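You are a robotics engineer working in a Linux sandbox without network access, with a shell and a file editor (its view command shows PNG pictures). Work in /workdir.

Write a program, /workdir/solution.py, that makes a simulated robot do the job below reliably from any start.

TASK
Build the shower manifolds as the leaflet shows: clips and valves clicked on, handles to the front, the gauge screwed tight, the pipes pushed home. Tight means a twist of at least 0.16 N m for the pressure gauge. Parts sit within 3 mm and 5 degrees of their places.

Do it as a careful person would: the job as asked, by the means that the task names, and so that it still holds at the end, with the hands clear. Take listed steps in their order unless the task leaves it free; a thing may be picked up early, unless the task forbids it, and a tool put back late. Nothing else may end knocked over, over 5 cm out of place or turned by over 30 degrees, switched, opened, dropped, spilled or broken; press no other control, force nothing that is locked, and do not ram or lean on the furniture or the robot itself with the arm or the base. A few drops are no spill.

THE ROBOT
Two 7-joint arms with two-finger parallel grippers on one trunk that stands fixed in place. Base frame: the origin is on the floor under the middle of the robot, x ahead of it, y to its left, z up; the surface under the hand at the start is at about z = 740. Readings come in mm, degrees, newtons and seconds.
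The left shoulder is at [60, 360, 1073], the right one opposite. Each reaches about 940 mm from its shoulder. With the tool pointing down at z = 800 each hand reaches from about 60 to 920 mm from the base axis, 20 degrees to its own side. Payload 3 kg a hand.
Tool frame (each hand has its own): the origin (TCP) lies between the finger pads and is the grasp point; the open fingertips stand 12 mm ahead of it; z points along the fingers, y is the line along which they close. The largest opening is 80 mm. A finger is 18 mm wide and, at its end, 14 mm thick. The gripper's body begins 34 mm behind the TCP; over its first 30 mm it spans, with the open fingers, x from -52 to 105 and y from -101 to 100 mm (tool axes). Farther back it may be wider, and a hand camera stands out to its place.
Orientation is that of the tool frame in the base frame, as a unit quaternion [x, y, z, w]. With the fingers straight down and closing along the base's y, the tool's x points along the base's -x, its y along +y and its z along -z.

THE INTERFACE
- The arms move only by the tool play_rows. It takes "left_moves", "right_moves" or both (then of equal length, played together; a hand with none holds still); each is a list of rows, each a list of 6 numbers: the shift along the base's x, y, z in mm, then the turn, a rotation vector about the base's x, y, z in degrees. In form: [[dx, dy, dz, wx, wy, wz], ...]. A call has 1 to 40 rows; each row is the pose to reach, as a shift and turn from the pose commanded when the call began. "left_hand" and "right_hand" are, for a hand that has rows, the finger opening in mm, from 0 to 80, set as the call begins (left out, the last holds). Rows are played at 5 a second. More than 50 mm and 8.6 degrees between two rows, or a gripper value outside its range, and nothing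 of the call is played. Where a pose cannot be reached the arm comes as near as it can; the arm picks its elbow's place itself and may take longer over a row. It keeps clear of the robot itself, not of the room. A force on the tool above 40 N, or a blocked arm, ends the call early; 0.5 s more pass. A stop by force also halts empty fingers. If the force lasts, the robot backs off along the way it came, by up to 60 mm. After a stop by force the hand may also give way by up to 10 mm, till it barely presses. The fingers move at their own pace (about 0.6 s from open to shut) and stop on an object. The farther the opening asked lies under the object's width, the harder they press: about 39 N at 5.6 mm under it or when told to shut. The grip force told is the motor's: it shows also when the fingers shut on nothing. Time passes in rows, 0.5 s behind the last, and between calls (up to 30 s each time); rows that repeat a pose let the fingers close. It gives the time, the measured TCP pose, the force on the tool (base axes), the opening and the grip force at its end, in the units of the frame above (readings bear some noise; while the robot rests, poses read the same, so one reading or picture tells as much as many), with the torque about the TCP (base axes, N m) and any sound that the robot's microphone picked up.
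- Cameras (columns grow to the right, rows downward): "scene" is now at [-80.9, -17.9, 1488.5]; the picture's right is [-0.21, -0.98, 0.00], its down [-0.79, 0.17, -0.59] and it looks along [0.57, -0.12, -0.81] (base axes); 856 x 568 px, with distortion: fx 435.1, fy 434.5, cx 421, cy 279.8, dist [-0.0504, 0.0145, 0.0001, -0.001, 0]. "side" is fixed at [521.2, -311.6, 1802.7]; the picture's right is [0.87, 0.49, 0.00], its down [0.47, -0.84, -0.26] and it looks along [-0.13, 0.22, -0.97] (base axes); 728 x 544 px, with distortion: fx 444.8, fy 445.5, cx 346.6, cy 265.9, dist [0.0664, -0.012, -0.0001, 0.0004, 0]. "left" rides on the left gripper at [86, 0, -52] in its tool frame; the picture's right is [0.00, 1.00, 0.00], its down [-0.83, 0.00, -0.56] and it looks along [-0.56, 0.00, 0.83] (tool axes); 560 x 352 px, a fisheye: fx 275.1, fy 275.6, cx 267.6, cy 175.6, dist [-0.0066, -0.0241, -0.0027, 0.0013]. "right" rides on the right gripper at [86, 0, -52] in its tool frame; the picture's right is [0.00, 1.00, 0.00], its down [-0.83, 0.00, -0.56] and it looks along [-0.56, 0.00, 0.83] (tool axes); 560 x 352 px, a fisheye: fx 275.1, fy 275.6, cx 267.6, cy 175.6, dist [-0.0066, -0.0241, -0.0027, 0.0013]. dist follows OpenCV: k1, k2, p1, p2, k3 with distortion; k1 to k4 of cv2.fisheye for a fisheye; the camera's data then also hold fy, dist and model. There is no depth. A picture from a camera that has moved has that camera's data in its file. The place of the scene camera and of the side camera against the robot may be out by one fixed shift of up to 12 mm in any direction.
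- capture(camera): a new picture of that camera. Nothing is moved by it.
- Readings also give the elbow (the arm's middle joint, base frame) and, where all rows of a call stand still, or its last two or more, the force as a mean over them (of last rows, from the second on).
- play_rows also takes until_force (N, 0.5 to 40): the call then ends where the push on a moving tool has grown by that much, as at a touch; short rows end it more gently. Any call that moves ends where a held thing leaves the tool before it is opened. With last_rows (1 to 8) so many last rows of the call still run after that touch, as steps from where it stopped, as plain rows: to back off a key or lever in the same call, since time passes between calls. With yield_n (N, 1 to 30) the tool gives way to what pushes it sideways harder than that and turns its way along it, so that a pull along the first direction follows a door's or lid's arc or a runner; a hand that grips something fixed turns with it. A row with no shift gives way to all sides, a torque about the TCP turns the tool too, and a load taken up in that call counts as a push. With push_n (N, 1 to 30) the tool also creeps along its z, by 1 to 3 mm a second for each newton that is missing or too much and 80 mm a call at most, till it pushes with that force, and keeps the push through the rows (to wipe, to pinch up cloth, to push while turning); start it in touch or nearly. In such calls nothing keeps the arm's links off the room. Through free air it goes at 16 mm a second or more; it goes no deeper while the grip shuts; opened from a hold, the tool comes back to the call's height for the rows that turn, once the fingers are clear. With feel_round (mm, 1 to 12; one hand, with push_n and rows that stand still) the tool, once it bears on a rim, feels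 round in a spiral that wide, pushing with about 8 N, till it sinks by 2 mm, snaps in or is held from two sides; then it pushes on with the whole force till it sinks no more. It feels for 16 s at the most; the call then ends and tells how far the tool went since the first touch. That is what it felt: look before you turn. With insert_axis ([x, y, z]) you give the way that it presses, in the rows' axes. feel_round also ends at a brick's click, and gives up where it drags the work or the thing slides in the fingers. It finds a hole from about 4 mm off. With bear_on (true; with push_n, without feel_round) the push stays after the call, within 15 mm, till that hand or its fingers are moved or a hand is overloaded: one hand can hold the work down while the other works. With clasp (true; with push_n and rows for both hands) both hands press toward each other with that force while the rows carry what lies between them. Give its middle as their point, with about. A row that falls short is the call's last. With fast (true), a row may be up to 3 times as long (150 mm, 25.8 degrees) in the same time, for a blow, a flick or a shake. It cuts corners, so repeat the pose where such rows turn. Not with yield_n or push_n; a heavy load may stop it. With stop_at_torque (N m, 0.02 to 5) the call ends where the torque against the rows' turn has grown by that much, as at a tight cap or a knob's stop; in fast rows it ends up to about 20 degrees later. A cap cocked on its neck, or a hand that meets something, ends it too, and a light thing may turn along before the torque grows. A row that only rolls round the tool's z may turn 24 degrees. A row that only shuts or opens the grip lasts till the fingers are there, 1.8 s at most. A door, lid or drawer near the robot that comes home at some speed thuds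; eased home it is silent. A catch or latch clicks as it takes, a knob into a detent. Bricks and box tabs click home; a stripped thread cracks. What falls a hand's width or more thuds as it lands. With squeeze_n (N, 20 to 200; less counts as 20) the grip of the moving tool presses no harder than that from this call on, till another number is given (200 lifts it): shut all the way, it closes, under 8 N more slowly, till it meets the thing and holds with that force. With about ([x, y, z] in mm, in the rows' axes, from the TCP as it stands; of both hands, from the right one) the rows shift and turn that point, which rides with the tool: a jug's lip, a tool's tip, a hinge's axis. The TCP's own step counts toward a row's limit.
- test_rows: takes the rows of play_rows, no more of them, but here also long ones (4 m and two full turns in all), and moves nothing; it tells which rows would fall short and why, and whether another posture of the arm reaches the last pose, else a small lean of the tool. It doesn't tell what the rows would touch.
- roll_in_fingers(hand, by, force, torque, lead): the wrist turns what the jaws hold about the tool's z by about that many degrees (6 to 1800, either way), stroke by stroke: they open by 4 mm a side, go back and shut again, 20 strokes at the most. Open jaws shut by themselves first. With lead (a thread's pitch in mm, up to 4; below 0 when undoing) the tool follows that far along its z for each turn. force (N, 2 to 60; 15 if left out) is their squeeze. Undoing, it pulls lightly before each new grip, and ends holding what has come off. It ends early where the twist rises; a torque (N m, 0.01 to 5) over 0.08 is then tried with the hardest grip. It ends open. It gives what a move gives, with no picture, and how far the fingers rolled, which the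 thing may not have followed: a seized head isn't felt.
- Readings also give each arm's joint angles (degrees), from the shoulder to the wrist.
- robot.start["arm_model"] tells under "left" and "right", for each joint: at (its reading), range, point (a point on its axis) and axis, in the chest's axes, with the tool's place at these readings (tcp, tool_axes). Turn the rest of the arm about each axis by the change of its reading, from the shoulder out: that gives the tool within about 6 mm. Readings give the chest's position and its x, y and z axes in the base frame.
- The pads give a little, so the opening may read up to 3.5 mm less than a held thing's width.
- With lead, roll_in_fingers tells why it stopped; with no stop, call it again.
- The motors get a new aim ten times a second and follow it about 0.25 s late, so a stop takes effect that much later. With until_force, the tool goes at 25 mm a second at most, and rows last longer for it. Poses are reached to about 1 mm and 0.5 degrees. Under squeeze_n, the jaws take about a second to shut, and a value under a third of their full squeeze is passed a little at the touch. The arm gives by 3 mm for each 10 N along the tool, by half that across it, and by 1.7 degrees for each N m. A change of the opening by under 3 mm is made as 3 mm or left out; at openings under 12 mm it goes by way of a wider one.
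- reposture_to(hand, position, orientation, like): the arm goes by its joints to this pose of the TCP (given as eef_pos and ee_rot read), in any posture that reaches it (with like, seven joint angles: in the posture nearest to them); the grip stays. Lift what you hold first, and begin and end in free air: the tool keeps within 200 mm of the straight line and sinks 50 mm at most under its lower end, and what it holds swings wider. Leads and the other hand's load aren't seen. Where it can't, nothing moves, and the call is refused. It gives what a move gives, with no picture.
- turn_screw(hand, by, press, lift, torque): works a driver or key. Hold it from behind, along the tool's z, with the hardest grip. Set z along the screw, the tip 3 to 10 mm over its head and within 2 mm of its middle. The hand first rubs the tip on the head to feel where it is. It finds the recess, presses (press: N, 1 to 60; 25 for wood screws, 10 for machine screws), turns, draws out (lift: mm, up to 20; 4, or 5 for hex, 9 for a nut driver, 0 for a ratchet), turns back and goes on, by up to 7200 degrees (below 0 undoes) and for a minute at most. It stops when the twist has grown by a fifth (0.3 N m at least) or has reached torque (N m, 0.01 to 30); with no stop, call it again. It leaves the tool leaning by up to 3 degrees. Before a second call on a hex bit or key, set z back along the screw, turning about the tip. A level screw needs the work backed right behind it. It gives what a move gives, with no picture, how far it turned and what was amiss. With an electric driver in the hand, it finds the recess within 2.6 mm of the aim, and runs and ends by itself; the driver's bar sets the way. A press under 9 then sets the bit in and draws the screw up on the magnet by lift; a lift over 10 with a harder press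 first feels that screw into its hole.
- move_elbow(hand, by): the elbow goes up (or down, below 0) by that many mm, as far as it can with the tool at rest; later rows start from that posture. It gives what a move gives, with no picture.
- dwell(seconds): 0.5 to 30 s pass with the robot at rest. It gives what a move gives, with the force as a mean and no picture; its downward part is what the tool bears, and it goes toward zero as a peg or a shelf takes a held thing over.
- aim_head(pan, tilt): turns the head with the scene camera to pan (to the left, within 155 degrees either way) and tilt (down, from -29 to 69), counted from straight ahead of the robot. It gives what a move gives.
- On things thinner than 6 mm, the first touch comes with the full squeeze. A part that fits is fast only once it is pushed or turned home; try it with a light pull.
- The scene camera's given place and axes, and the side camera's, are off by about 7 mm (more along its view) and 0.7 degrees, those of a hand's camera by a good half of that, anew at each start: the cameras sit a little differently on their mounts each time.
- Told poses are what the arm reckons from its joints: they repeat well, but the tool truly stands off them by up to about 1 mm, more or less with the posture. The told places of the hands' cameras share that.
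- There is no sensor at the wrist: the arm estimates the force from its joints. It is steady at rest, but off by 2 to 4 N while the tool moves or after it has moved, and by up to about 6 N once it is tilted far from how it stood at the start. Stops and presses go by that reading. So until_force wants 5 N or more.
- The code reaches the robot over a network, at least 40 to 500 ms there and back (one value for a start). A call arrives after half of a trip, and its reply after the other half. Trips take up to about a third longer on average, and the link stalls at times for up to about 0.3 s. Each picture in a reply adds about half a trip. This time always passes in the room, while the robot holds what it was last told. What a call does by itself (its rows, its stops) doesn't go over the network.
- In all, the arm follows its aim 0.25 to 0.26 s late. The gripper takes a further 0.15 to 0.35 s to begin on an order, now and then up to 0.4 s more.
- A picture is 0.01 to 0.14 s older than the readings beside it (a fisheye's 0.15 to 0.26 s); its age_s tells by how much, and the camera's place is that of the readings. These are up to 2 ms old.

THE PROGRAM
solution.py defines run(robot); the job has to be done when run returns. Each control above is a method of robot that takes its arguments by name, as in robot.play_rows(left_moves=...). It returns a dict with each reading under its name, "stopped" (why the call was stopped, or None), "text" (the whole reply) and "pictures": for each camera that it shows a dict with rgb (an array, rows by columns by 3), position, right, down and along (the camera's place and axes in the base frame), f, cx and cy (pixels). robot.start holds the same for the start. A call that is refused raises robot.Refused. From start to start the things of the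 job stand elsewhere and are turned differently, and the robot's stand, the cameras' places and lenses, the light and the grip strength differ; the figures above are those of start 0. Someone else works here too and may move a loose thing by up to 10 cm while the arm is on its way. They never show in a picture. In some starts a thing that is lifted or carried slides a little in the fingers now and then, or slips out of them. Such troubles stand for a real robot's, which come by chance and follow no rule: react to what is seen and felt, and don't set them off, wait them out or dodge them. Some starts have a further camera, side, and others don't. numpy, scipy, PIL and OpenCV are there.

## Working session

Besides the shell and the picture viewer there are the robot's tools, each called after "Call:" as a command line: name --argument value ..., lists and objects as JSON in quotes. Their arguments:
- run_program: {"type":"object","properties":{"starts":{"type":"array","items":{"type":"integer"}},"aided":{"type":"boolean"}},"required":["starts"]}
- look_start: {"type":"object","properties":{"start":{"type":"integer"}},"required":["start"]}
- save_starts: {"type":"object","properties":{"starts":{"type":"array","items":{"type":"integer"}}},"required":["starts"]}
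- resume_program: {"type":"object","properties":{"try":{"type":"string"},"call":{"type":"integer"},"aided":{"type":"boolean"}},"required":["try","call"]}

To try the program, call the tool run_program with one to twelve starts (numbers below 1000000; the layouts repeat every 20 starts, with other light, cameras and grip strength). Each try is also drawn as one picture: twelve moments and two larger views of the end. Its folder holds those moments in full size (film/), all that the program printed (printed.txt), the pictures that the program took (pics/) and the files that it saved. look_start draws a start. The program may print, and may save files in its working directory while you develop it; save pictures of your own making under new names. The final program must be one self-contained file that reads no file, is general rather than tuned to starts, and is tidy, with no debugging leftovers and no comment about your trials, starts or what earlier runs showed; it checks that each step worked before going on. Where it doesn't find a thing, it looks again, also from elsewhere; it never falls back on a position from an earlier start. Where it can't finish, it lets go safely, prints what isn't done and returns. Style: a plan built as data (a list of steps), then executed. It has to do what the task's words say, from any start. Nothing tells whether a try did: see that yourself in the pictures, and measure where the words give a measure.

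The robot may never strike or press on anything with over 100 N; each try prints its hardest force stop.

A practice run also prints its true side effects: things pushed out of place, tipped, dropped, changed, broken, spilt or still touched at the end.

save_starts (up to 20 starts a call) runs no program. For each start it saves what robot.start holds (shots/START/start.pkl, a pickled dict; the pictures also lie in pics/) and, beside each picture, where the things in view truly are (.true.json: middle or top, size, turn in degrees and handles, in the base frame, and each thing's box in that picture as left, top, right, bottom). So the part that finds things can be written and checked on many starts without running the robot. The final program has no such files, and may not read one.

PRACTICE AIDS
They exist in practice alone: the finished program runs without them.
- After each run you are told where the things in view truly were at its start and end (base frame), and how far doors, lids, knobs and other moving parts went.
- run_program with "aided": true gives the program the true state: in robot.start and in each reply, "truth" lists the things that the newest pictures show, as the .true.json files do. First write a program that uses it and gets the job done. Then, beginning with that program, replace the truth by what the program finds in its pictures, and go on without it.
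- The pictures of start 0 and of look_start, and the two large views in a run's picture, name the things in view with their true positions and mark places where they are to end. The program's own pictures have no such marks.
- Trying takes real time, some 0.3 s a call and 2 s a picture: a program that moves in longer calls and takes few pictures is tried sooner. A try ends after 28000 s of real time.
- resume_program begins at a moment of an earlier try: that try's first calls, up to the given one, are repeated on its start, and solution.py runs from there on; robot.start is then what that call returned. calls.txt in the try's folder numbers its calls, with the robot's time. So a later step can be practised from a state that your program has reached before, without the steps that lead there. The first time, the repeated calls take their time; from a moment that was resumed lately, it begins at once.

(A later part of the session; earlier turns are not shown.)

```bash
cd /workdir && wc -l src/* && cat src/e_find.py
```

```text
   209 src/a_geom.py
   108 src/b_models.py
   185 src/c_vision.py
   230 src/d_arm.py
   317 src/e_find.py
   108 src/f_bench.py
   137 src/g_move.py
   106 src/h_survey.py
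   278 src/i_hold.py
   212 src/j_handle.py
   276 src/k_mount.py
    59 src/z_plan.py
  2225 total
# ---------------------------------------------------------------- finding things

class Part:
    def __init__(self, kind, colour, pose, score=0.0):
        self.kind, self.colour, self.pose, self.score = kind, colour, pose, score
        self.shape = SOLIDS[kind](colour)
        self.sort, self.step, self.confirmed, self.examined = (kind, colour), None, False, False

    @property
    def solids(self):
        return placed(self.shape, self.pose)

    @property
    def points(self):
        return self.pose(POINTS[self.kind])

    @property
    def middle(self):
        return self.pose(MIDDLE[self.kind])

    @property
    def lying(self):
        return abs(self.pose.R[2, 2]) < 0.7

    @property
    def squared(self):
        """The pose; for a manifold rolled about its bar till it is upright or on its side."""
        roll = heading(self.pose.R[2, [2, 1]]) * (self.kind == "manifold")
        return spun(self.kind, self.pose, 90 * np.clip(round(roll / 90), -1, 1) - roll)

    def __str__(self):
        return f"{self.colour} {self.kind}" if self.kind in ("manifold", "valve", "pipe") else self.kind


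MIDDLE = {"manifold": (0, 0, 12), "clip": (0, 0, 18), "gauge": (0, 0, 30), "valve": (0, 0, 32), "pipe": (0, 0, 45)}


def spun(kind, pose, by):
    """A part's pose, turned about its long axis."""
    middle = vec(*MIDDLE[kind])
    return pose @ Pose(middle, turn(by * (EX if kind == "manifold" else EZ))) @ Pose(-middle)


def ring(radius, z, n=8):
    return [(radius * np.cos(a), radius * np.sin(a), z) for a in np.arange(n) * 2 * np.pi / n]


# Points of a part that show its colour, and points next to them that do not.
PROBES = {
    "manifold": ([(x, 0, 14) for x in (-152, -138, -124)] + [(x, y, 22) for x in (-27.5, 27.5) for y in (-7, 7)],
                 [(x, 0, 22) for x in (-170, -100, -70, 0, 60)]),
    "dial": (ring(16, 45.8), ring(26, 45.8)),
    "case": (ring(19, 32), [(0, 0, 3)] + ring(34, 36, 4)),
    "standing valve": (ring(10.3, 63.8, 12) + [(x, 0, z) for x in (-20, -24) for z in (47, 42, 36)], ring(17, 63.8)),
    "lying valve": ([p for z in (4, 15, 49, 60) for p in ring(8, z, 4)] + [(-23, 0, z) for z in (20, 26, 32, 38, 44)],
                    [(5, 0, 32), (0, 0, 32), (0, 0, -10), (0, 0, 74)]),
    "pipe": ([(0, 0, z) for z in range(4, 90, 9)], ring(14, 84, 4)),
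}


def lattice(xs, ys, zs):
    return [(x, y, z) for x in xs for y in ys for z in zs]


# A clip has no colour to tell it by: points on the edges of its upper faces, in two sets with the direction across them.
LEGS, SIDES = (-25.9, -21.2, 21.2, 25.9), (-7.3, 7.3)
EDGE_PROBES = {
    "standing clip": ((lattice((-20, -10, 0, 10, 20), SIDES, [29.7]), EY), (lattice((-25.3, 25.3), (-3, 3), [29.7]), EX)),
    "lying clip": ((lattice((-16, -5, 5, 16), [7.3], (23.8, 29.7)), EZ), (lattice(LEGS, [7.3], (5, 12, 19)), EX)),
    "upturned clip": ((lattice((-12, 0, 12), SIDES, [23.8]), EY), (lattice(LEGS, (-3, 3), [0.3]), EX)),
    "clip on end": ((lattice([-25.9], SIDES, (5, 15, 25)), EY), (lattice([-25.9], (-3, 3), (0.3, 29.7)), EZ)),
}


def rest(kind, rotation):
    """The part turned by the rotation vector, its lowest point at height 0 and its middle over the origin."""
    R = turn(rotation[0]) @ turn(rotation[1]) if len(rotation) == 2 else turn(rotation)
    depth = max(-s.pose.t[2] + (np.hypot(*s.pose.R[2, :2]) * s.half[0] + abs(s.pose.R[2, 2]) * s.half[2] if s.round
                                else np.abs(s.pose.R[2]) @ s.half) for s in placed(SOLIDS[kind]("red"), Pose(R=R)))
    middle = R @ MIDDLE[kind]
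    return Pose((-middle[0], -middle[1], depth), R)


# The ways a part can rest: its pose, the turn about the vertical after which it looks the same, its probes.
RESTS = {
    "manifold": [(rest("manifold", (a, 0, 0)), 360, "manifold") for a in (0, 90, -90)],
    "clip": [(rest("clip", w), period, probes)
             for w, period, probes in (((0, 0, 0), 180, "standing clip"), ((90, 0, 0), 360, "lying clip"),
                                       ((180, 0, 0), 180, "upturned clip"), ((0, 90, 0), 360, "clip on end"))],
    "gauge": [(rest("gauge", (a, 0, 0)), period, probes)
              for a, period, probes in ((0, 0, "dial"), (180, 0, "case"), (90, 360, "case"), (61, 360, "dial"))],
    "valve": [(rest("valve", (0, 0, 0)), 360, "standing valve"),
              (rest("valve", ((90, 0, 0), (0, 0, 18))), 360, "lying valve")],
    "pipe": [(rest("pipe", (0, 0, 0)), 0, "pipe"), (rest("pipe", (90, 0, 0)), 180, "pipe")],
}


def covered(view, solids):
    """The pixels that show these solids, or nothing of use."""
    height, width, _ = view.rgb.shape
    grid = np.stack(np.meshgrid(np.arange(0, width, 2), np.arange(0, height, 2)), -1) + 0.5
    hit = cast(solids, view.pose.t, view.rays(grid).reshape(-1, 3))[1].reshape(grid.shape[:2]) >= 0
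    return np.kron(ndimage.binary_dilation(hit) | ~view.inside(grid, 1), np.ones((2, 2), bool))[:height, :width]


def colour_map(view, colour):
    """How much each pixel looks like the colour, from 0 to 1; NaN where the hand hides the room."""
    if colour not in view.maps:
        rgb = cv2.GaussianBlur(view.rgb, (0, 0), 0.7)
        r, g = rgb[..., 0], rgb[..., 1]
        if colour in ("white", "black"):
            light = likeness(colour, rgb)
            out = np.clip(1.6 * cv2.morphologyEx(light, cv2.MORPH_TOPHAT, np.ones((61, 61))) - 0.4, 0, 1)
            out *= np.clip((rgb.min(2) / (rgb.max(2) + 1) - 0.58) / 0.14, 0, 1)
        elif colour == "blue":
            out = np.clip(likeness(colour, rgb) - 0.8, 0, 1)
        elif colour == "cloth":
            out = np.clip(((r - g) / (r + g + 12) - 0.18) / 0.06, 0, 1)
        else:
            out = likeness(colour, rgb)
        if "hidden" not in view.maps:
            view.maps["hidden"] = covered(view, view.blockers)
        view.maps[colour] = np.where(view.maps["hidden"], np.nan, out).astype(np.float32)
    return view.maps[colour]


class Grid:
    """A patch of the room, seen from above in level slices, with the known solids left out."""

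    def __init__(self, views, centre, half, cell=2.0, known=()):
        self.views, self.cell, self.slices, self.slopes = views, cell, {}, {}
        self.masks = [np.where(covered(view, [*known, *view.blockers]), np.nan, 0).astype(np.float32) for view in views]
        axes = [c + np.arange(-h, h, cell) for c, h in zip(centre, half)]
        self.xy = np.stack(np.meshgrid(*axes, indexing="ij"), -1)

    def level_cut(self, images, z):
        points = np.dstack([self.xy, np.full(self.xy.shape[:2], z)])
        return [view.sample(view.project(points), image) for view, image in zip(self.views, images)]

    def seen(self, feature, z):
        """How much a feature shows at this height in each view: a colour, or an edge across a heading."""
        if isinstance(feature, str):
            return np.array(self.level_cut([colour_map(v, feature) + m for v, m in zip(self.views, self.masks)], z))
        if z not in self.slopes:
            cuts = self.level_cut([shade(v.rgb) + m[..., None] for v, m in zip(self.views, self.masks)], z)
            self.slopes[z] = [np.array([cv2.Sobel(cut, -1, j, 1 - j) / 4 for cut in cuts]) for j in (0, 1)]
        (gx, gy), c, s = self.slopes[z], float(np.cos(np.radians(feature))), float(np.sin(np.radians(feature)))
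        across, along = c * gx + s * gy, c * gy - s * gx
        return np.clip(np.hypot(across[..., 0], across[..., 1]) - np.hypot(along[..., 0], along[..., 1]), 0, 1)

    def agreed(self, feature, z):
        """The feature at this height as far as the views agree on it."""
        key = (feature, round(z / 3))
        if key not in self.slices:
            seen = self.seen(feature, 3.0 * key[1])
            count = (~np.isnan(seen)).sum(0)
            mean = np.nansum(seen, 0) / np.maximum(count, 1)
            least = np.nan_to_num(np.fmin.reduce(seen, 0))
            self.slices[key] = ((mean + least) / 2 * np.where(count < min(2, len(seen)), 0.8, 1)).astype(np.float32)
        return self.slices[key]

    def match(self, feature, points):
        """For each place of the origin, the mean of the feature at the points."""
        total = np.zeros(self.xy.shape[:2], np.float32)
        n, m = total.shape
        for x, y, z in points:
            i, j = round(x / self.cell), round(y / self.cell)
            if abs(i) < n and abs(j) < m:
                total[max(0, -i):n - max(0, i), max(0, -j):m - max(0, j)] += \
                    self.agreed(feature, z)[max(0, i):n + min(0, i), max(0, j):m + min(0, j)]
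        return total / len(points)

    def probe(self, probes, colour, pose):
        """For each place of the origin, how well the probes tell of a part at this pose."""
        if probes in EDGE_PROBES:
            a, b = (self.match(round(heading(pose.R @ across) / 18) % 10 * 18, pose(points))
                    for points, across in EDGE_PROBES[probes])
            return np.sqrt(a * b)
        shown, (on, off) = "white" if probes == "dial" else colour, PROBES[probes]
        return self.match(shown, pose(on)) - 0.6 * self.match(shown, pose(off))


def guesses(grid, kind, colour, floors, limit):
    """Likely poses of such parts, the best first. floors: for each height, where in the grid they may rest on it."""
    found = []
    for resting, period, probes in RESTS[kind]:
        best = np.zeros(grid.xy.shape[:2], np.float32)
        choice, poses = np.zeros(best.shape, int), []
        for z, where in floors:
            for yaw in np.arange(0, period or 1, 3 if kind == "manifold" else 9):
                poses.append(level((0, 0, z), yaw) @ resting)
                score = where * grid.probe(probes, colour, poses[-1])
                choice[score > best] = len(poses) - 1
                best = np.maximum(best, score)
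        peaks = np.argwhere((best > 0.33) & (best == ndimage.maximum_filter(best, 9)))
        last = []
        for i, j in sorted(peaks.tolist(), key=lambda p: -best[p[0], p[1]]):
            if len(last) < limit and all(np.hypot(i - a, j - b) > 5 for a, b in last):
                last.append((i, j))
                found.append((best[i, j], poses[choice[i, j]].shifted(vec(*grid.xy[i, j], 0))))
    return sorted(found, key=lambda f: -f[0])


def refine(part, views, others, shift=4.0, lift=2.0, lean=1.0, spin=6.0, reach=7):
    """The part's pose that best meets the views, and the share of its borders that show there; reach is in pixels."""
    centre = Pose(part.middle)
    local = centre.inv() @ part.pose

    def moved(x):
        return spun(part.kind, centre.nudged(x) @ local, x[6])

    def model(x):
        solids = placed(part.shape, moved(x))
        return [(v.pose, solids) for v in views]

    near, found = [s for s in others if s.distance(centre.t) < 220], []
    sigma = (shift, shift, lift, lean, lean, spin, 5.0 * (part.kind in ("valve", "manifold") and abs(part.pose.R[2, 2]) < 0.99))
    for spans in ((reach, reach / 2 + 1, 3, 2), (3, 3, 2, 2))[:1 + (part.kind == "clip")]:
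        x, share, count = fit(model, sigma, views, near, spans)
        found.append((moved(x), share * min(1.0, count / 40)))
    return max(found, key=lambda pair: pair[1])


def is_gone(part, views, others):
    """Whether the views have a clear sight of the part's place and do not show it there."""
    if sum(len(outline(v, part.solids, others + v.blockers, v.pose).u) for v in views) < 50:
        return False
    return refine(part, views, others)[1] < 0.4


def find_handle(valve, views, others):
    """The valve's pose, turned about its axis if the views show its handle clearly better elsewhere."""
    points = surface_points(valve.shape[-1:], 4.0)
    body = valve.solids[:3] + [s for s in others if s.colour == valve.colour and s.distance(valve.middle) < 220]

    def shown(yaw):
        total, handle = 0.0 if yaw else 10.0, (valve.pose @ level((0, 0, 0), yaw))(points)
        for view in views:
            rays = unit(handle - view.pose.t)
            clear = cast(body, view.pose.t, rays)[1] < 0
            clear &= cast(near, view.pose.t, rays)[0] > np.linalg.norm(handle - view.pose.t, axis=1)
            if clear.any():
                total += np.nansum(view.sample(view.project(handle[clear]), colour_map(view, valve.colour)) - 0.45)
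        return total

    near = [s for s in others if s.colour != "hand" and s.distance(valve.middle) < 120]
    return valve.pose @ level((0, 0, 0), max(range(0, 360, 10), key=shown))


def locate(part, views, others, **freedom):
    """Like refine, but what stands out from a part (a handle, a stem, the ports) is looked for at other turns too."""
    pose, share = refine(part, views, others, **freedom)
    rivals = []
    if part.kind == "valve":
        rivals = [find_handle(Part(part.kind, part.colour, pose), views, others)]
    elif part.kind == "gauge" and part.lying and share < 0.65:
        case = Pose(pose((0, 0, 36)))
        rivals = [case @ level((0, 0, 0), yaw) @ case.inv() @ pose for yaw in range(30, 360, 30)]
    elif part.kind == "manifold" and 0.3 < share < 0.65:
        rivals = [spun(part.kind, pose, roll) for roll in (-30, 30)]
    fits = [refine(Part(part.kind, part.colour, p), views, others, **freedom) for p in rivals if p.gap(pose)[1] > 1]
    return max([(pose, share), *fits], key=lambda pair: pair[1])


def tell_ends(valve, views, others):
    """The valve's pose, turned end for end if the views show its waist nearer to the other end."""
    centre = Pose(valve.middle)
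    local = centre.inv() @ valve.pose

    def model(x):
        solids = placed(valve_solids(valve.colour, 32 + x[6]), centre.nudged(x) @ local)
        return [(v.pose, solids) for v in views]

    x = fit(model, (1.5, 1.5, 1, 1, 1, 1.5, 1.5), views, others, (4, 3, 2, 2))[0]
    log("  waist", round(x[6], 2))  #DEV
    return centre.nudged(x) @ local @ (END_FOR_END if x[6] > 0 else Pose())


def settle(part, views, others):
    """Fits a part that rests on something: level if that meets the views, else leaning."""
    part.pose, share = locate(part, views, others, lift=0.6, lean=0.5)
    if share < 0.85:
        leaning, better = refine(part, views, others, lift=3.0, lean=6.0)
        if better > share + 0.06:
            part.pose, share = leaning, better - 0.03
    return share


def detect(views, centre, half, wanted, bench, least):
    """The parts of the wanted sorts, {(kind, colour): number}, that the views show in a patch of the room."""
    others = bench.solids()
    grid = Grid(views, centre, half, known=others)
    heights = bench.floor(np.dstack([grid.xy, grid.xy[..., 0]])).round(1)
    floors = [(z, ndimage.maximum_filter(heights == z, 15)) for z in np.unique(heights)]
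    rails = [(bench.table + TRAY_HEIGHT + RAIL, 1.0)]
    candidates = [(match, Part(kind, colour, pose)) for (kind, colour), number in wanted.items() for match, pose
                  in guesses(grid, kind, colour, floors + rails * (kind == "manifold"), number + 2)[:2 * number + 4]]
    found = []
    for needed in (0.75, (0.75 + least) / 2, least):
        def fits_in(part):
            taken = [s for p in found for s in p.solids] + [s for s in others if s.colour in RANK]
            return (sum(p.sort == part.sort for p in found) < wanted[part.sort] and clearance(part.points, taken) > -3
                    and clearance(np.array([s.pose.t for s in part.solids]), taken) > 0)

        for match, part in sorted(candidates, key=lambda c: -c[0]):
            if part not in found and fits_in(part):
                part.score = settle(part, views, others + [s for p in found for s in p.solids])
                part.match = match  #DEV
                if part.score > 0.85 and match > 0.55 and fits_in(part):
                    found.append(part)
        for _, part in sorted(candidates, key=lambda c: -c[1].score - 0.3 * c[0]):
            if part not in found and part.score > needed and fits_in(part):
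                found.append(part)
        candidates = [c for c in candidates if c[1].score > 0.25]
    return found
```

```bash
cd /workdir && cat src/h_survey.py && cat src/z_plan.py
```

```text
# ---------------------------------------------------------------- looking the work over

PLATE_VIEWS = ((260, 0, 15), (230, 45, 5), (210, 90, 0), (260, 90, 28), (230, -45, 10))
TRAY_VIEWS = ((290, 0, 12), (290, 45, 22), (280, 90, 10))
SEARCH_VIEWS = ((260, -30, 25), (260, 30, 8), (250, 90, 25))
HEAP_VIEWS = ((330, 90, 30), (300, 90, -5), (320, 30, 10))


def find_plate(crew):
    """The plate's rough place, from the head's camera."""
    robot = crew.robot
    picture = robot.start["pictures"]["scene"]
    for pan, tilt in ((-10, 52), (10, 48), (-30, 48), (-10, 38)):
        view = View(picture)
        plate, score = spot_plate([view], (500, -50), (350, 550), 740 + BOARD)
        x, share, _ = fit(lambda x: [(view.pose, placed(PLATE, plate.nudged(x)))], (8, 8, 0, 0, 0, 4), [view])
        if score > 0.8 and share > 0.4:
            return plate.nudged(x)
        for arm in crew.arms.values():
            arm.move(raised(arm.goal, 1080), Pose((430, 520 * arm.outward, 1080), DOWN))
        robot.aim_head(pan=pan, tilt=tilt)
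        picture = robot.capture(camera="scene")["pictures"]["scene"]
    raise Trouble("the mounting plate is not to be seen")


def calibrate(crew, arm):
    """Finds from pictures of the plate and the fingers how the camera sits on the hand; gives the plate's pose."""
    plate = crew.bench.plate
    views = crew.look_round(arm, plate((0, 20, 0)), PLATE_VIEWS)
    bare = [View(v.picture) for v in views]
    plate = spot_plate(views[:1], plate.t[:2], (160, 230), plate.t[2])[0]
    x = fit(lambda x: [(views[0].pose, placed(PLATE, plate.nudged(x)))], (8, 8, 0, 0, 0, 4), views[:1], spans=(12, 8, 5))[0]
    plate, mount = plate.nudged(x), Pose()
    for wobble, spans in ((0, (14, 10, 7, 5)), (0.3, (4, 3, 2))):
        def model(x):
            cameras = [v.told @ mount.nudged(x[6:12]) for v in views]
            solids = placed(PLATE, plate.nudged(x[:6]))
            return ([(c.shifted(d), solids) for c, d in zip(cameras, x[12:].reshape(-1, 3))]
                    + [(c, placed(pad_solids(80), v.tool)) for c, v in zip(cameras, views)])

        sigma = [9, 9, 4, 0.1, 0.1, 2, 4, 4, 4, 0.5, 0.5, 0.5] + [wobble] * 3 * len(views)
        x, share, _ = fit(model, sigma, views + bare, spans=spans)
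        plate, mount = plate.nudged(x[:6]), mount.nudged(x[6:12])
        log("  calibrate", arm.side, round(share, 2), plate.t, rotvec(plate.R), mount.t, rotvec(mount.R), x[12:])  #DEV
    if len(views) < 3 or share < 0.6:
        raise Trouble(f"the {arm.side} camera does not make out the plate")
    arm.mount = mount
    return plate


def survey_tray(crew, arm):
    bench = crew.bench
    near = bench.plate((-10, 325 * arm.outward, 0))
    views = crew.look_round(arm, near + 25 * EZ, TRAY_VIEWS)
    tray, score = spot_tray(views, near[:2], bench.table + TRAY_HEIGHT)
    log("  tray", arm.side, tray.t, round(heading(tray.R[:, 0]), 1), round(score, 2))  #DEV
    if score > 0.4:
        bench.trays[arm.side] = tray
    else:
        tray = Pose(near, bench.plate.R)
    bench.loose += detect(views, tray.t[:2], TRAY + 55, STOCK[arm.side], bench, 0.55)
    if arm.side == "left":
        behind = tray((TRAY[0] + 50, -30, 20))
        views += crew.look_round(arm, behind, HEAP_VIEWS)
        bench.clutter = np.vstack([bench.clutter, cloth_points(views, tray((TRAY[0] + 110, 0, 0))[:2], (130, 240), bench.table)])
    else:
        bench.keep_out_behind(tray, TRAY[0] + 15, (-60, 160))


def survey(crew, _step):
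    """Learns where the plate, the trays and the parts are."""
    left, right = crew.arms["left"], crew.arms["right"]
    bench = crew.bench = Bench(find_plate(crew))
    bench.keep_out_behind(bench.plate, 175, (-260, 140))
    bench.plate = calibrate(crew, right)
    survey_tray(crew, right)
    shift = bench.plate.t - calibrate(crew, left).t
    left.shift, left.bias = left.shift + shift, left.bias + shift
    survey_tray(crew, left)
    for part in bench.loose: log("  found", part, part.middle, part.pose.R[2], round(part.score, 2))  #DEV


def take_stock(crew, where):
    """Looks for parts that have gone from their places: first round a point, then all over the table."""
    bench = crew.bench
    spots = [bench.plate((x, y, 0)) for x in (0, -170, 190) for y in (0, 320, -320)]
    spots = sorted(spots, key=lambda s: np.linalg.norm(s - where) + 2 * abs(bench.plate.inv()(s)[0]))
    spots += sorted((bench.plate((0, y, 0)) for y in (560, -560)), key=lambda s: np.linalg.norm(s - where))
    for spot, ways in [(where, TRAY_VIEWS)] + [(s, SEARCH_VIEWS) for s in spots]:
        spot = vec(spot[0], spot[1], bench.table + 30)
        views = crew.look_round(crew.nearest(spot), spot, ways)
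        if not views:
            continue
        for part in bench.parts():
            if np.abs(part.middle - spot)[:2].max() < 170 and is_gone(part, views, bench.solids(part)):
                log("  gone", part, part.middle)  #DEV
                crew.forget(part)
        found = detect(views, spot[:2], (210, 210), bench.missing(), bench, 0.6) if bench.missing() else []
        for part in found:
            part.confirmed = True
            log("  found", part, part.middle, part.pose.R[2], round(part.score, 2))  #DEV
        bench.loose += found
        if not bench.missing():
            return


# ---------------------------------------------------------------- the plan

class Step:
    """One thing to do; for a part to mount also its sort, the step that it sits on (None: the plate) and its seat there."""

    def __init__(self, action, name, sort=None, base=None, seat=None):
        self.action, self.name, self.sort, self.base, self.seat = action, name, sort, base, seat


ROWS = {"red": "hot", "blue": "cold"}
PORTS = [("red", 1), ("red", 2), ("blue", 1), ("blue", 2), ("blue", 3)]

PLAN = [
    Step(survey, "survey"),
    *[Step(mount, f"{row} manifold", ("manifold", colour), None, level((ROW_X[colour], 0, SEAT_Z), -90))
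      for colour, row in ROWS.items()],
    *[Step(mount, f"{row} {end} clip", ("clip", "white"), None, Pose((ROW_X[colour], y, SEAT_Z + 0.8)))
      for end, y in zip(("left", "right"), CRADLE_Y) for colour, row in reversed(ROWS.items())],
    Step(mount, "gauge", ("gauge", "black"), "hot manifold", Pose((PITCH, 0, PORT_Z + 1.1))),
    *[Step(mount, f"{colour} valve {n}", ("valve", colour), f"{ROWS[colour]} manifold", level(((n - 2) * PITCH, 0, PORT_Z), 90))
      for colour, n in PORTS],
    Step(inspect, "check before the pipes"),
    *[Step(mount, f"{colour} pipe {n}", ("pipe", colour), f"{colour} valve {n}", Pose((0, 0, 42.5))) for colour, n in PORTS],
    Step(inspect, "final check"),
    Step(clear_hands, "clearing the hands"),
]
ATTEMPTS = 8


def run(robot):
    crew, failures, trouble = Crew(robot), Counter(), None
    crew = dev_start(robot)  #DEV

    def remaining():
        return [step for step in PLAN if step.name not in crew.done]

    while remaining() and max(failures.values(), default=0) < ATTEMPTS:
        step = remaining()[0]
        try:
            if trouble is None:
                dev_step(crew, step)  #DEV
                step.action(crew, step)
                reclick(crew)
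                crew.done.add(step.name)
            elif step.action is not survey:
                recover(crew, trouble)
            trouble = None
        except (Trouble, robot.Refused) as error:
            print(f"{step.name}: {error}")
            log("!! TROUBLE", step.name, error)  #DEV
            failures[step.name] += 1
            trouble = error
    if remaining():
        print("not done:", ", ".join(step.name for step in remaining()))
        try:
            if crew.bench:
                clear_hands(crew, None)
        except (Trouble, robot.Refused) as error:
            print(f"the hands are not clear: {error}")
```

```bash
cd /workdir && cat src/k_mount.py src/f_bench.py
```

```text
# ---------------------------------------------------------------- mounting

# How a part goes on: the height over its seat at which it meets the mouth, the push that sends it home, whether it clicks.
Joint = namedtuple("Joint", "mouth push clicks")
JOINTS = {"manifold": Joint(23, 0, False), "clip": Joint(13, 22, True), "gauge": Joint(10.9, 0, False),
          "valve": Joint(20, 26, True), "pipe": Joint(22, 15, False)}
STIFFNESS = 1.6
THREAD_PITCH = 1.5
TIGHT = 0.35
CHECK_VIEWS = ((200, 0, 10), (200, 70, 10))
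FINAL_VIEWS = ((280, 0, 5), (280, 60, 5), (280, -45, 5))


def find_seat(bench, step, views, others):
    """The step's seat as the views show the thing that carries it, and the share of that thing's borders that show."""
    base = bench.mounted.get(step.base)
    solids = base.solids if base else placed(PLATE, bench.plate)
    rest_of_them = [s for part in bench.parts(base) for s in part.solids] + (placed(PLATE[2:], bench.plate) if base else [])
    seat = bench.seat(step)

    def moved(x):
        return seat.nudged(vec(*x[:3], 0, 0, x[3]))

    def model(x):
        return [(view.pose, placed(solids, moved(x) @ seat.inv())) for view in views]

    x, share, _ = fit(model, (1.5, 1.5, 0.3, 0.15), views, rest_of_them + others, spans=(9, 5, 3, 2))
    log("  base", round(share, 2), _, x)  #DEV
    return moved(x), share


def line_up(crew, arm, step, guise):
    """Brings the held part over its seat. Gives the tool's pose at which it is home."""
    bench, part = crew.bench, arm.part
    for _ in range(3):
        crew.travel(arm, (bench.seat(step) @ guise @ arm.grip.inv()).shifted(33 * EZ))
        view = arm.look()
        slid = check_grip(arm, view, bench.solids())
        seat, share = find_seat(bench, step, [view], placed(part.shape, view.tool @ arm.grip))
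        tool = seat @ guise @ arm.grip.inv()
        if share < 0.3:
            raise Lost(f"the seat of the {step.name} is not as it was", seat.t)
        if tool.R[2, 2] > -0.8 or Space(bench, bench.obstacles()).room(outfit(tool, arm.opening + 6), ENOUGH) < 0:
            raise Trouble(f"the {part} has slid too far in the fingers")
        if not slid:
            break
    return tool


def enter(arm, tool, joint):
    """Lowers the held part into its mouth, feeling for it where it meets the rim. Tells whether it went in.

    A pipe is first given firm pushes, for the chamfer to lead it in: feeling round may turn the valve under it.
    """
    def is_in():
        return arm.pose.t[2] - tool.t[2] < joint.mouth - 2.2

    touched = arm.move(tool.shifted(27 * EZ), tool.shifted(-9 * EZ), step=3, until_force=7)
    log("  touch", round(arm.pose.t[2] - tool.t[2], 1))  #DEV
    if not touched or arm.pose.t[2] < tool.t[2] - 5:
        return False
    for _ in range(2):
        if arm.part.kind == "pipe" and not is_in():
            arm.move(tool.shifted(-9 * EZ), step=2, until_force=joint.push + 2)
            log("  firmer", round(arm.pose.t[2] - tool.t[2], 1))  #DEV
    if is_in():
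        return True
    clicks = arm.clicks
    arm.move(push_n=11, feel_round=3, insert_axis=[0, 0, -1], rest=3)
    if arm.clicks > clicks:
        return True
    went_in, aside = is_in(), (arm.pose.t - tool.t) * vec(1, 1, 0)
    log("  felt", arm.pose.t - tool.t)  #DEV
    arm.move(arm.goal.shifted(10 / STIFFNESS * EZ), step=3)
    arm.aim = arm.reading
    if went_in:
        arm.move(Pose((*(tool.t + aside / 2)[:2], arm.pose.t[2]), tool.R))
    return went_in


def push(arm, force, travel):
    """Pushes straight down with the force; what is pushed may go down by that travel."""
    arm.move(arm.goal.shifted(-(travel + force / STIFFNESS + 5) * EZ), step=2, until_force=force, rest=0)


def screw_tight(arm):
    """Turns the held part down its thread until a fresh grip meets the full twist at once."""
    arm.part = None
    for _ in range(6):
        arm.read(arm.robot.roll_in_fingers(hand=arm.side, by=1800, force=15, torque=TIGHT, lead=THREAD_PITCH))
        arm.aim = arm.reading
        note_move(arm, "roll")  #DEV
        if "twist" in (arm.reply["stopped"] or "") and abs(arm.reply["fingers rolled"]) < 60:
            return True
    return False


def stance_on(crew, part, holds):
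    """The best way for a hand to get at a mounted part in one of the holds, or None."""
    stances = Planner(crew, part).best([Stance(arm, part.pose, hold) for arm in crew.arms.values() for hold in holds])
    return stances[0][1] if stances else None


def pressing_holds(part):
    return from_above((0, 0, POINTS[part.kind][:, 2].max() + 12), 0, range(0, 360, 30))


def press_on(crew, part):
    """Presses a part home with the shut fingertips. Gives the arm that did it."""
    stance = stance_on(crew, part, pressing_holds(part))
    if stance is None:
        raise Trouble(f"no hand can press on the {part}")
    arm, tool = stance.arm, part.pose @ stance.hold.tool
    crew.travel(arm, tool.shifted(25 * EZ), opening=0)
    arm.move(tool.shifted(-9 * EZ), step=3, until_force=7)
    push(arm, JOINTS[part.kind].push + 4, 6)
    arm.withdraw(45 * EZ)
    return arm


def reclick(crew):
    """Where a clip was heard to pop, presses the clips again, the nearest first, until it has clicked."""
    clips = [part for part in crew.bench.mounted.values() if part.kind == "clip"]
    for arm in crew.arms.values():
        for clip in sorted(clips, key=lambda part: np.linalg.norm(part.middle - arm.pose.t)):
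            if arm.pops > 0 and stance_on(crew, clip, pressing_holds(clip)):
                before = sum(each.clicks for each in crew.arms.values())
                press_on(crew, clip)
                arm.pops -= sum(each.clicks for each in crew.arms.values()) - before
        if arm.pops > 0:
            print("not sure: something popped, and no clip has clicked again")
        arm.pops = 0


def adjust(crew, part, pose):
    """Grips a mounted part and slides or turns it to the pose. Gives the arm that did it, or None if there is no room."""
    holds = from_above((-140, 0, 14), 21.8, (0, 180)) if part.kind == "manifold" else MOUNTING_HOLDS[part.kind]
    stance = stance_on(crew, part, holds)
    if stance is None:
        return None
    arm, _, hold = stance
    tool = part.pose @ hold.tool
    crew.travel(arm, hover(part, tool), opening=hold.opening)
    arm.look()
    close_in(arm, part, hover(part, tool), tool)
    arm.take(part, hold)
    arm.move(pose @ hold.tool, step=1, swing=1.5, rest=2, until_force=18)
    arm.release()
    arm.withdraw(hover(part, tool).t - tool.t)
    part.pose = pose
    return arm


def take_off_pipe(crew, part):
    """Makes room about a mounted part: the nearest pipe is put by, and its step is to be done again."""
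    pipes = [other for other in crew.bench.mounted.values() if other.kind == "pipe"]
    pipe = min(pipes, key=lambda other: np.linalg.norm(other.middle - part.middle), default=None)
    way = pipe and Planner(crew, pipe).aside()
    if not way:
        raise Trouble(f"no hand can set the {part} right")
    if pick(crew, pipe, way.start):
        set_down(crew, way.end)


def measure(crew, part, views):
    """How a mounted part sits: its pose against its seat, and the share of its borders that show."""
    bench = crew.bench
    seat, _ = find_seat(bench, part.step, views, [])
    spin = 0 if part.kind in FREE_TURNING else 4
    pose, share = locate(part, views, bench.solids(part), shift=2.5, lift=4, lean=1.5, spin=spin, reach=9)
    off = min((seat.inv() @ pose @ guise for guise in GUISES[part.kind]), key=lambda p: p.gap(Pose())[1])
    log("  sits", part.step.name, round(share, 2), off.t, rotvec(off.R))  #DEV
    return off, share


def fault(part, off, slack=1.0):
    """What is wrong with a part that sits like this, or None."""
    sideways, yaw = np.hypot(*off.t[:2]), 0 if part.kind in FREE_TURNING else abs(heading(off.R[:, 0]))
    if sideways > 6 or off.t[2] > JOINTS[part.kind].mouth - 3 or angle(off.R[:, 2], EZ) > (2.5 if part.kind == "manifold" else 7):
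        return "off"
    if off.t[2] > 3 and part.kind != "manifold":
        return "high"
    if (part.kind == "manifold" and abs(off.t[0]) > 1.7 * slack) or (part.kind == "valve" and yaw > 2.7 * slack):
        return "askew"
    return None


def confirm(crew, part, views, home=True):
    """Checks in the views that the part sits in its place, and mends what it can."""
    bench, step = crew.bench, part.step
    for _ in range(6):
        off, share = measure(crew, part, views)
        if share < 0.5 or fault(part, off):
            views = crew.look_round(crew.nearest(part.middle), part.middle, CHECK_VIEWS) or views
            off, share = measure(crew, part, views)
        wrong, seat = fault(part, off), bench.seat(step)
        if share < 0.35 or wrong == "off" or (wrong and part.kind == "gauge"):
            crew.forget(part)
            raise Lost(f"the {step.name} does not sit in its place", seat.t)
        part.pose = seat @ level((off.t[0] * (part.kind == "manifold"), 0, 0), heading(off.R[:, 0]) * (part.kind == "valve"))
        if wrong == "high" or not home:
            views, home = [press_on(crew, part).look()], True
        elif wrong and (arm := adjust(crew, part, seat)):
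            views = [arm.look()]
        elif fault(part, off, slack=1.45):
            take_off_pipe(crew, part)
        else:
            return
    print(f"not sure: the {step.name} could not be set quite right")


def mount(crew, step):
    """Fetches a part, puts it on its seat and checks it."""
    bench, joint = crew.bench, JOINTS[step.sort[0]]
    if step.name in bench.mounted:
        part = bench.mounted[step.name]
        return confirm(crew, part, crew.look_round(crew.nearest(part.middle), part.middle, CHECK_VIEWS), not joint.clicks)
    arm, pose, _ = fetch(crew, step)
    part, clicks, guise = arm.part, arm.clicks, bench.seat(step).inv() @ pose
    for _ in range(3):
        tool = line_up(crew, arm, step, guise)
        if enter(arm, tool, joint):
            break
        arm.withdraw((tool.t[2] + 33 - arm.pose.t[2]) * EZ)
        base = bench.mounted.get(step.base)
        if part.kind == "pipe" and fault(base, measure(crew, base, [arm.look()])[0]) == "askew":
            crew.done.discard(step.base)
            raise Trouble(f"the {step.base} has turned")
    else:
        raise Trouble(f"the {part} does not go onto its seat")
    sank_freely = arm.pose.t[2] - tool.t[2] < 4
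    if joint.push:
        push(arm, joint.push, arm.pose.t[2] - tool.t[2])
        log("  pushed", round(arm.pose.t[2] - tool.t[2], 1), arm.clicks - clicks)  #DEV
    if part.kind == "valve" and sank_freely and arm.clicks == clicks:
        arm.withdraw(40 * EZ)
        arm.grip, arm.hold = arm.grip @ END_FOR_END, Hold(END_FOR_END @ arm.hold.tool, arm.hold.width)
        raise Trouble(f"the {part} is upside down")
    tight = part.kind != "gauge" or screw_tight(arm)
    arm.release()
    arm.withdraw(45 * EZ)
    if not tight:
        raise Lost("the gauge does not come tight", tool.t)
    part.pose, part.step, bench.mounted[step.name] = bench.seat(step), step, part
    confirm(crew, part, [arm.look()], arm.clicks > clicks or not joint.clicks)


def inspect(crew, _step):
    """Looks the whole work over once more."""
    bench = crew.bench
    views = crew.look_round(crew.nearest(bench.plate.t), bench.plate((0, 0, 60)), FINAL_VIEWS)
    for part in (part for part in list(bench.mounted.values()) if part.step):
        off, share = measure(crew, part, views)
        if share < 0.35 or fault(part, off):
            confirm(crew, part, views)


def recover(crew, trouble):
    """Empties the hands and finds the parts again after a trouble."""
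    if crew.sought:
        crew.failed.append(crew.sought)
    for arm in crew.arms.values():
        if arm.part:
            put_away(crew, arm)
    if isinstance(trouble, Lost):
        take_stock(crew, trouble.where)


def clear_hands(crew, _step):
    for arm in crew.arms.values():
        if arm.part:
            put_away(crew, arm)
    for arm in crew.arms.values():
        crew.park(arm)


# ---------------------------------------------------------------- the table and what is on it

STOCK = {"left": {("manifold", "red"): 1, ("manifold", "blue"): 1, ("clip", "white"): 4},
         "right": {("gauge", "black"): 1, ("valve", "red"): 2, ("valve", "blue"): 3,
                   ("pipe", "red"): 2, ("pipe", "blue"): 3}}
PEGS = [(x, y) for x in (-110, -30, 45, 120) for y in (75, 0, -75) if x < 100 or y >= 0]
FITTING_POINTS = {"left": surface_points([box("wood", (x - 5, x + 5), (-30, 105), (0, RAIL)) for x in (-56, 84)], 3.0),
                  "right": surface_points([rod("wood", 5.5, (0, 13), 2, (x, y, 0)) for x, y in PEGS], 3.0)}


def rim(half, margin, step=12.0):
    """Points round a rectangle about the origin that is wider by the margin."""
    a, b = vec(*half) + margin
    return ([(x, s * b, 0) for x in np.arange(-a, a, step) for s in (-1, 1)]
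            + [(s * a, y, 0) for y in np.arange(-b, b, step) for s in (-1, 1)])


def best_place(grid, z, yaws, score):
    """The level pose at which score(turned pose), a map over the grid, is highest, and that score."""
    maps = np.array([score(level((0, 0, z), yaw)) for yaw in yaws])
    k, i, j = np.unravel_index(np.argmax(maps), maps.shape)
    return level((*grid.xy[i, j], z), yaws[k]), float(maps[k, i, j])


def spot_plate(views, centre, half, z):
    """The plate's rough pose from its red and blue patches."""
    grid = Grid(views, centre, half, 3.0)
    inside, outside = rim((30, 20), -4) + rim((30, 20), -12), rim((30, 20), 5)

    def score(pose):
        maps = [grid.match(colour, pose(vec(x, 145, 0) + inside)) - grid.match(colour, pose(vec(x, 145, 0) + outside))
                for colour, x in ROW_X.items()]
        return np.minimum(*maps) + 0.2 * np.maximum(*maps)

    return best_place(grid, z, np.arange(-20, 21, 2), score)


def spot_tray(views, near, z):
    """A tray's pose from its four edges."""
    grid = Grid(views, near, TRAY + 130)
    ends = lattice((-TRAY[0], TRAY[0]), range(-105, 106, 10), [0])
    sides = lattice(range(-155, 156, 10), (-TRAY[1], TRAY[1]), [0])
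    return best_place(grid, z, range(-10, 11), lambda pose: np.sqrt(grid.match(0, pose(ends)) * grid.match(90, pose(sides))))


def cloth_points(views, centre, half, floor):
    """Points that fill the room which cloth takes up in all the views."""
    grid = Grid(views, centre, half, 6.0)
    for view in views:
        mask = np.nan_to_num(colour_map(view, "cloth")) > 0.5
        mask = ndimage.binary_fill_holes(ndimage.binary_closing(ndimage.binary_opening(mask), iterations=6))
        view.maps["heap"] = np.where(view.maps["hidden"], np.nan, mask).astype(np.float32)
    points = []
    for z in np.arange(floor + 15, floor + 170, 6):
        seen = grid.seen("heap", z)
        full = ((seen > 0.5).sum(0) >= 2) & ~(seen <= 0.5).any(0)
        points += [(x, y, z) for x, y in grid.xy[ndimage.binary_opening(full)]]
    return np.array(points).reshape(-1, 3)


class Bench:
    """What is known of the things on the table."""

    def __init__(self, plate):
        self.plate, self.trays, self.clutter = plate, {}, np.zeros((0, 3))
        self.loose, self.mounted = [], {}

    @property
    def table(self):
        return self.plate.t[2] - BOARD

    def parts(self, *without):
        return [p for p in self.loose + list(self.mounted.values()) if p not in without]

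    def missing(self):
        """How many parts of each sort are not accounted for."""
        return Counter(STOCK["left"]) + Counter(STOCK["right"]) - Counter(p.sort for p in self.parts())

    def seat(self, step):
        return (self.mounted[step.base].pose if step.base else self.plate) @ step.seat

    def boards(self):
        return [(self.plate, vec(110, 170))] + [(pose, TRAY) for pose in self.trays.values()]

    def floor(self, points):
        """The height of the table, the plate or a tray under each point."""
        z = np.full(np.shape(points)[:-1], self.table)
        for pose, half in self.boards():
            z = np.where((np.abs(pose.inv()(points)[..., :2]) < half).all(-1), pose.t[2], z)
        return z

    def solids(self, *without):
        """All that may hide a part from a camera."""
        return placed(PLATE[2:], self.plate) + [s for p in self.parts(*without) for s in p.solids]

    def obstacles(self, *without):
        """Points on all that a hand must keep clear of."""
        points = [self.clutter, self.plate(PLATE_POINTS)]
        points += [pose(FITTING_POINTS[side]) for side, pose in self.trays.items()]
        points += [pose(rim(half, 0, 4.0)) for pose, half in self.boards()]
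        return np.vstack(points + [p.points for p in self.parts(*without)])

    def keep_out_behind(self, pose, depth, ys):
        """Keeps the hands off the leaflet, which leans back behind the work."""
        self.clutter = np.vstack([self.clutter, pose([(depth + 0.4 * z, y, z) for y in np.arange(*ys, 9)
                                                      for z in range(0, 300, 9)])])
```

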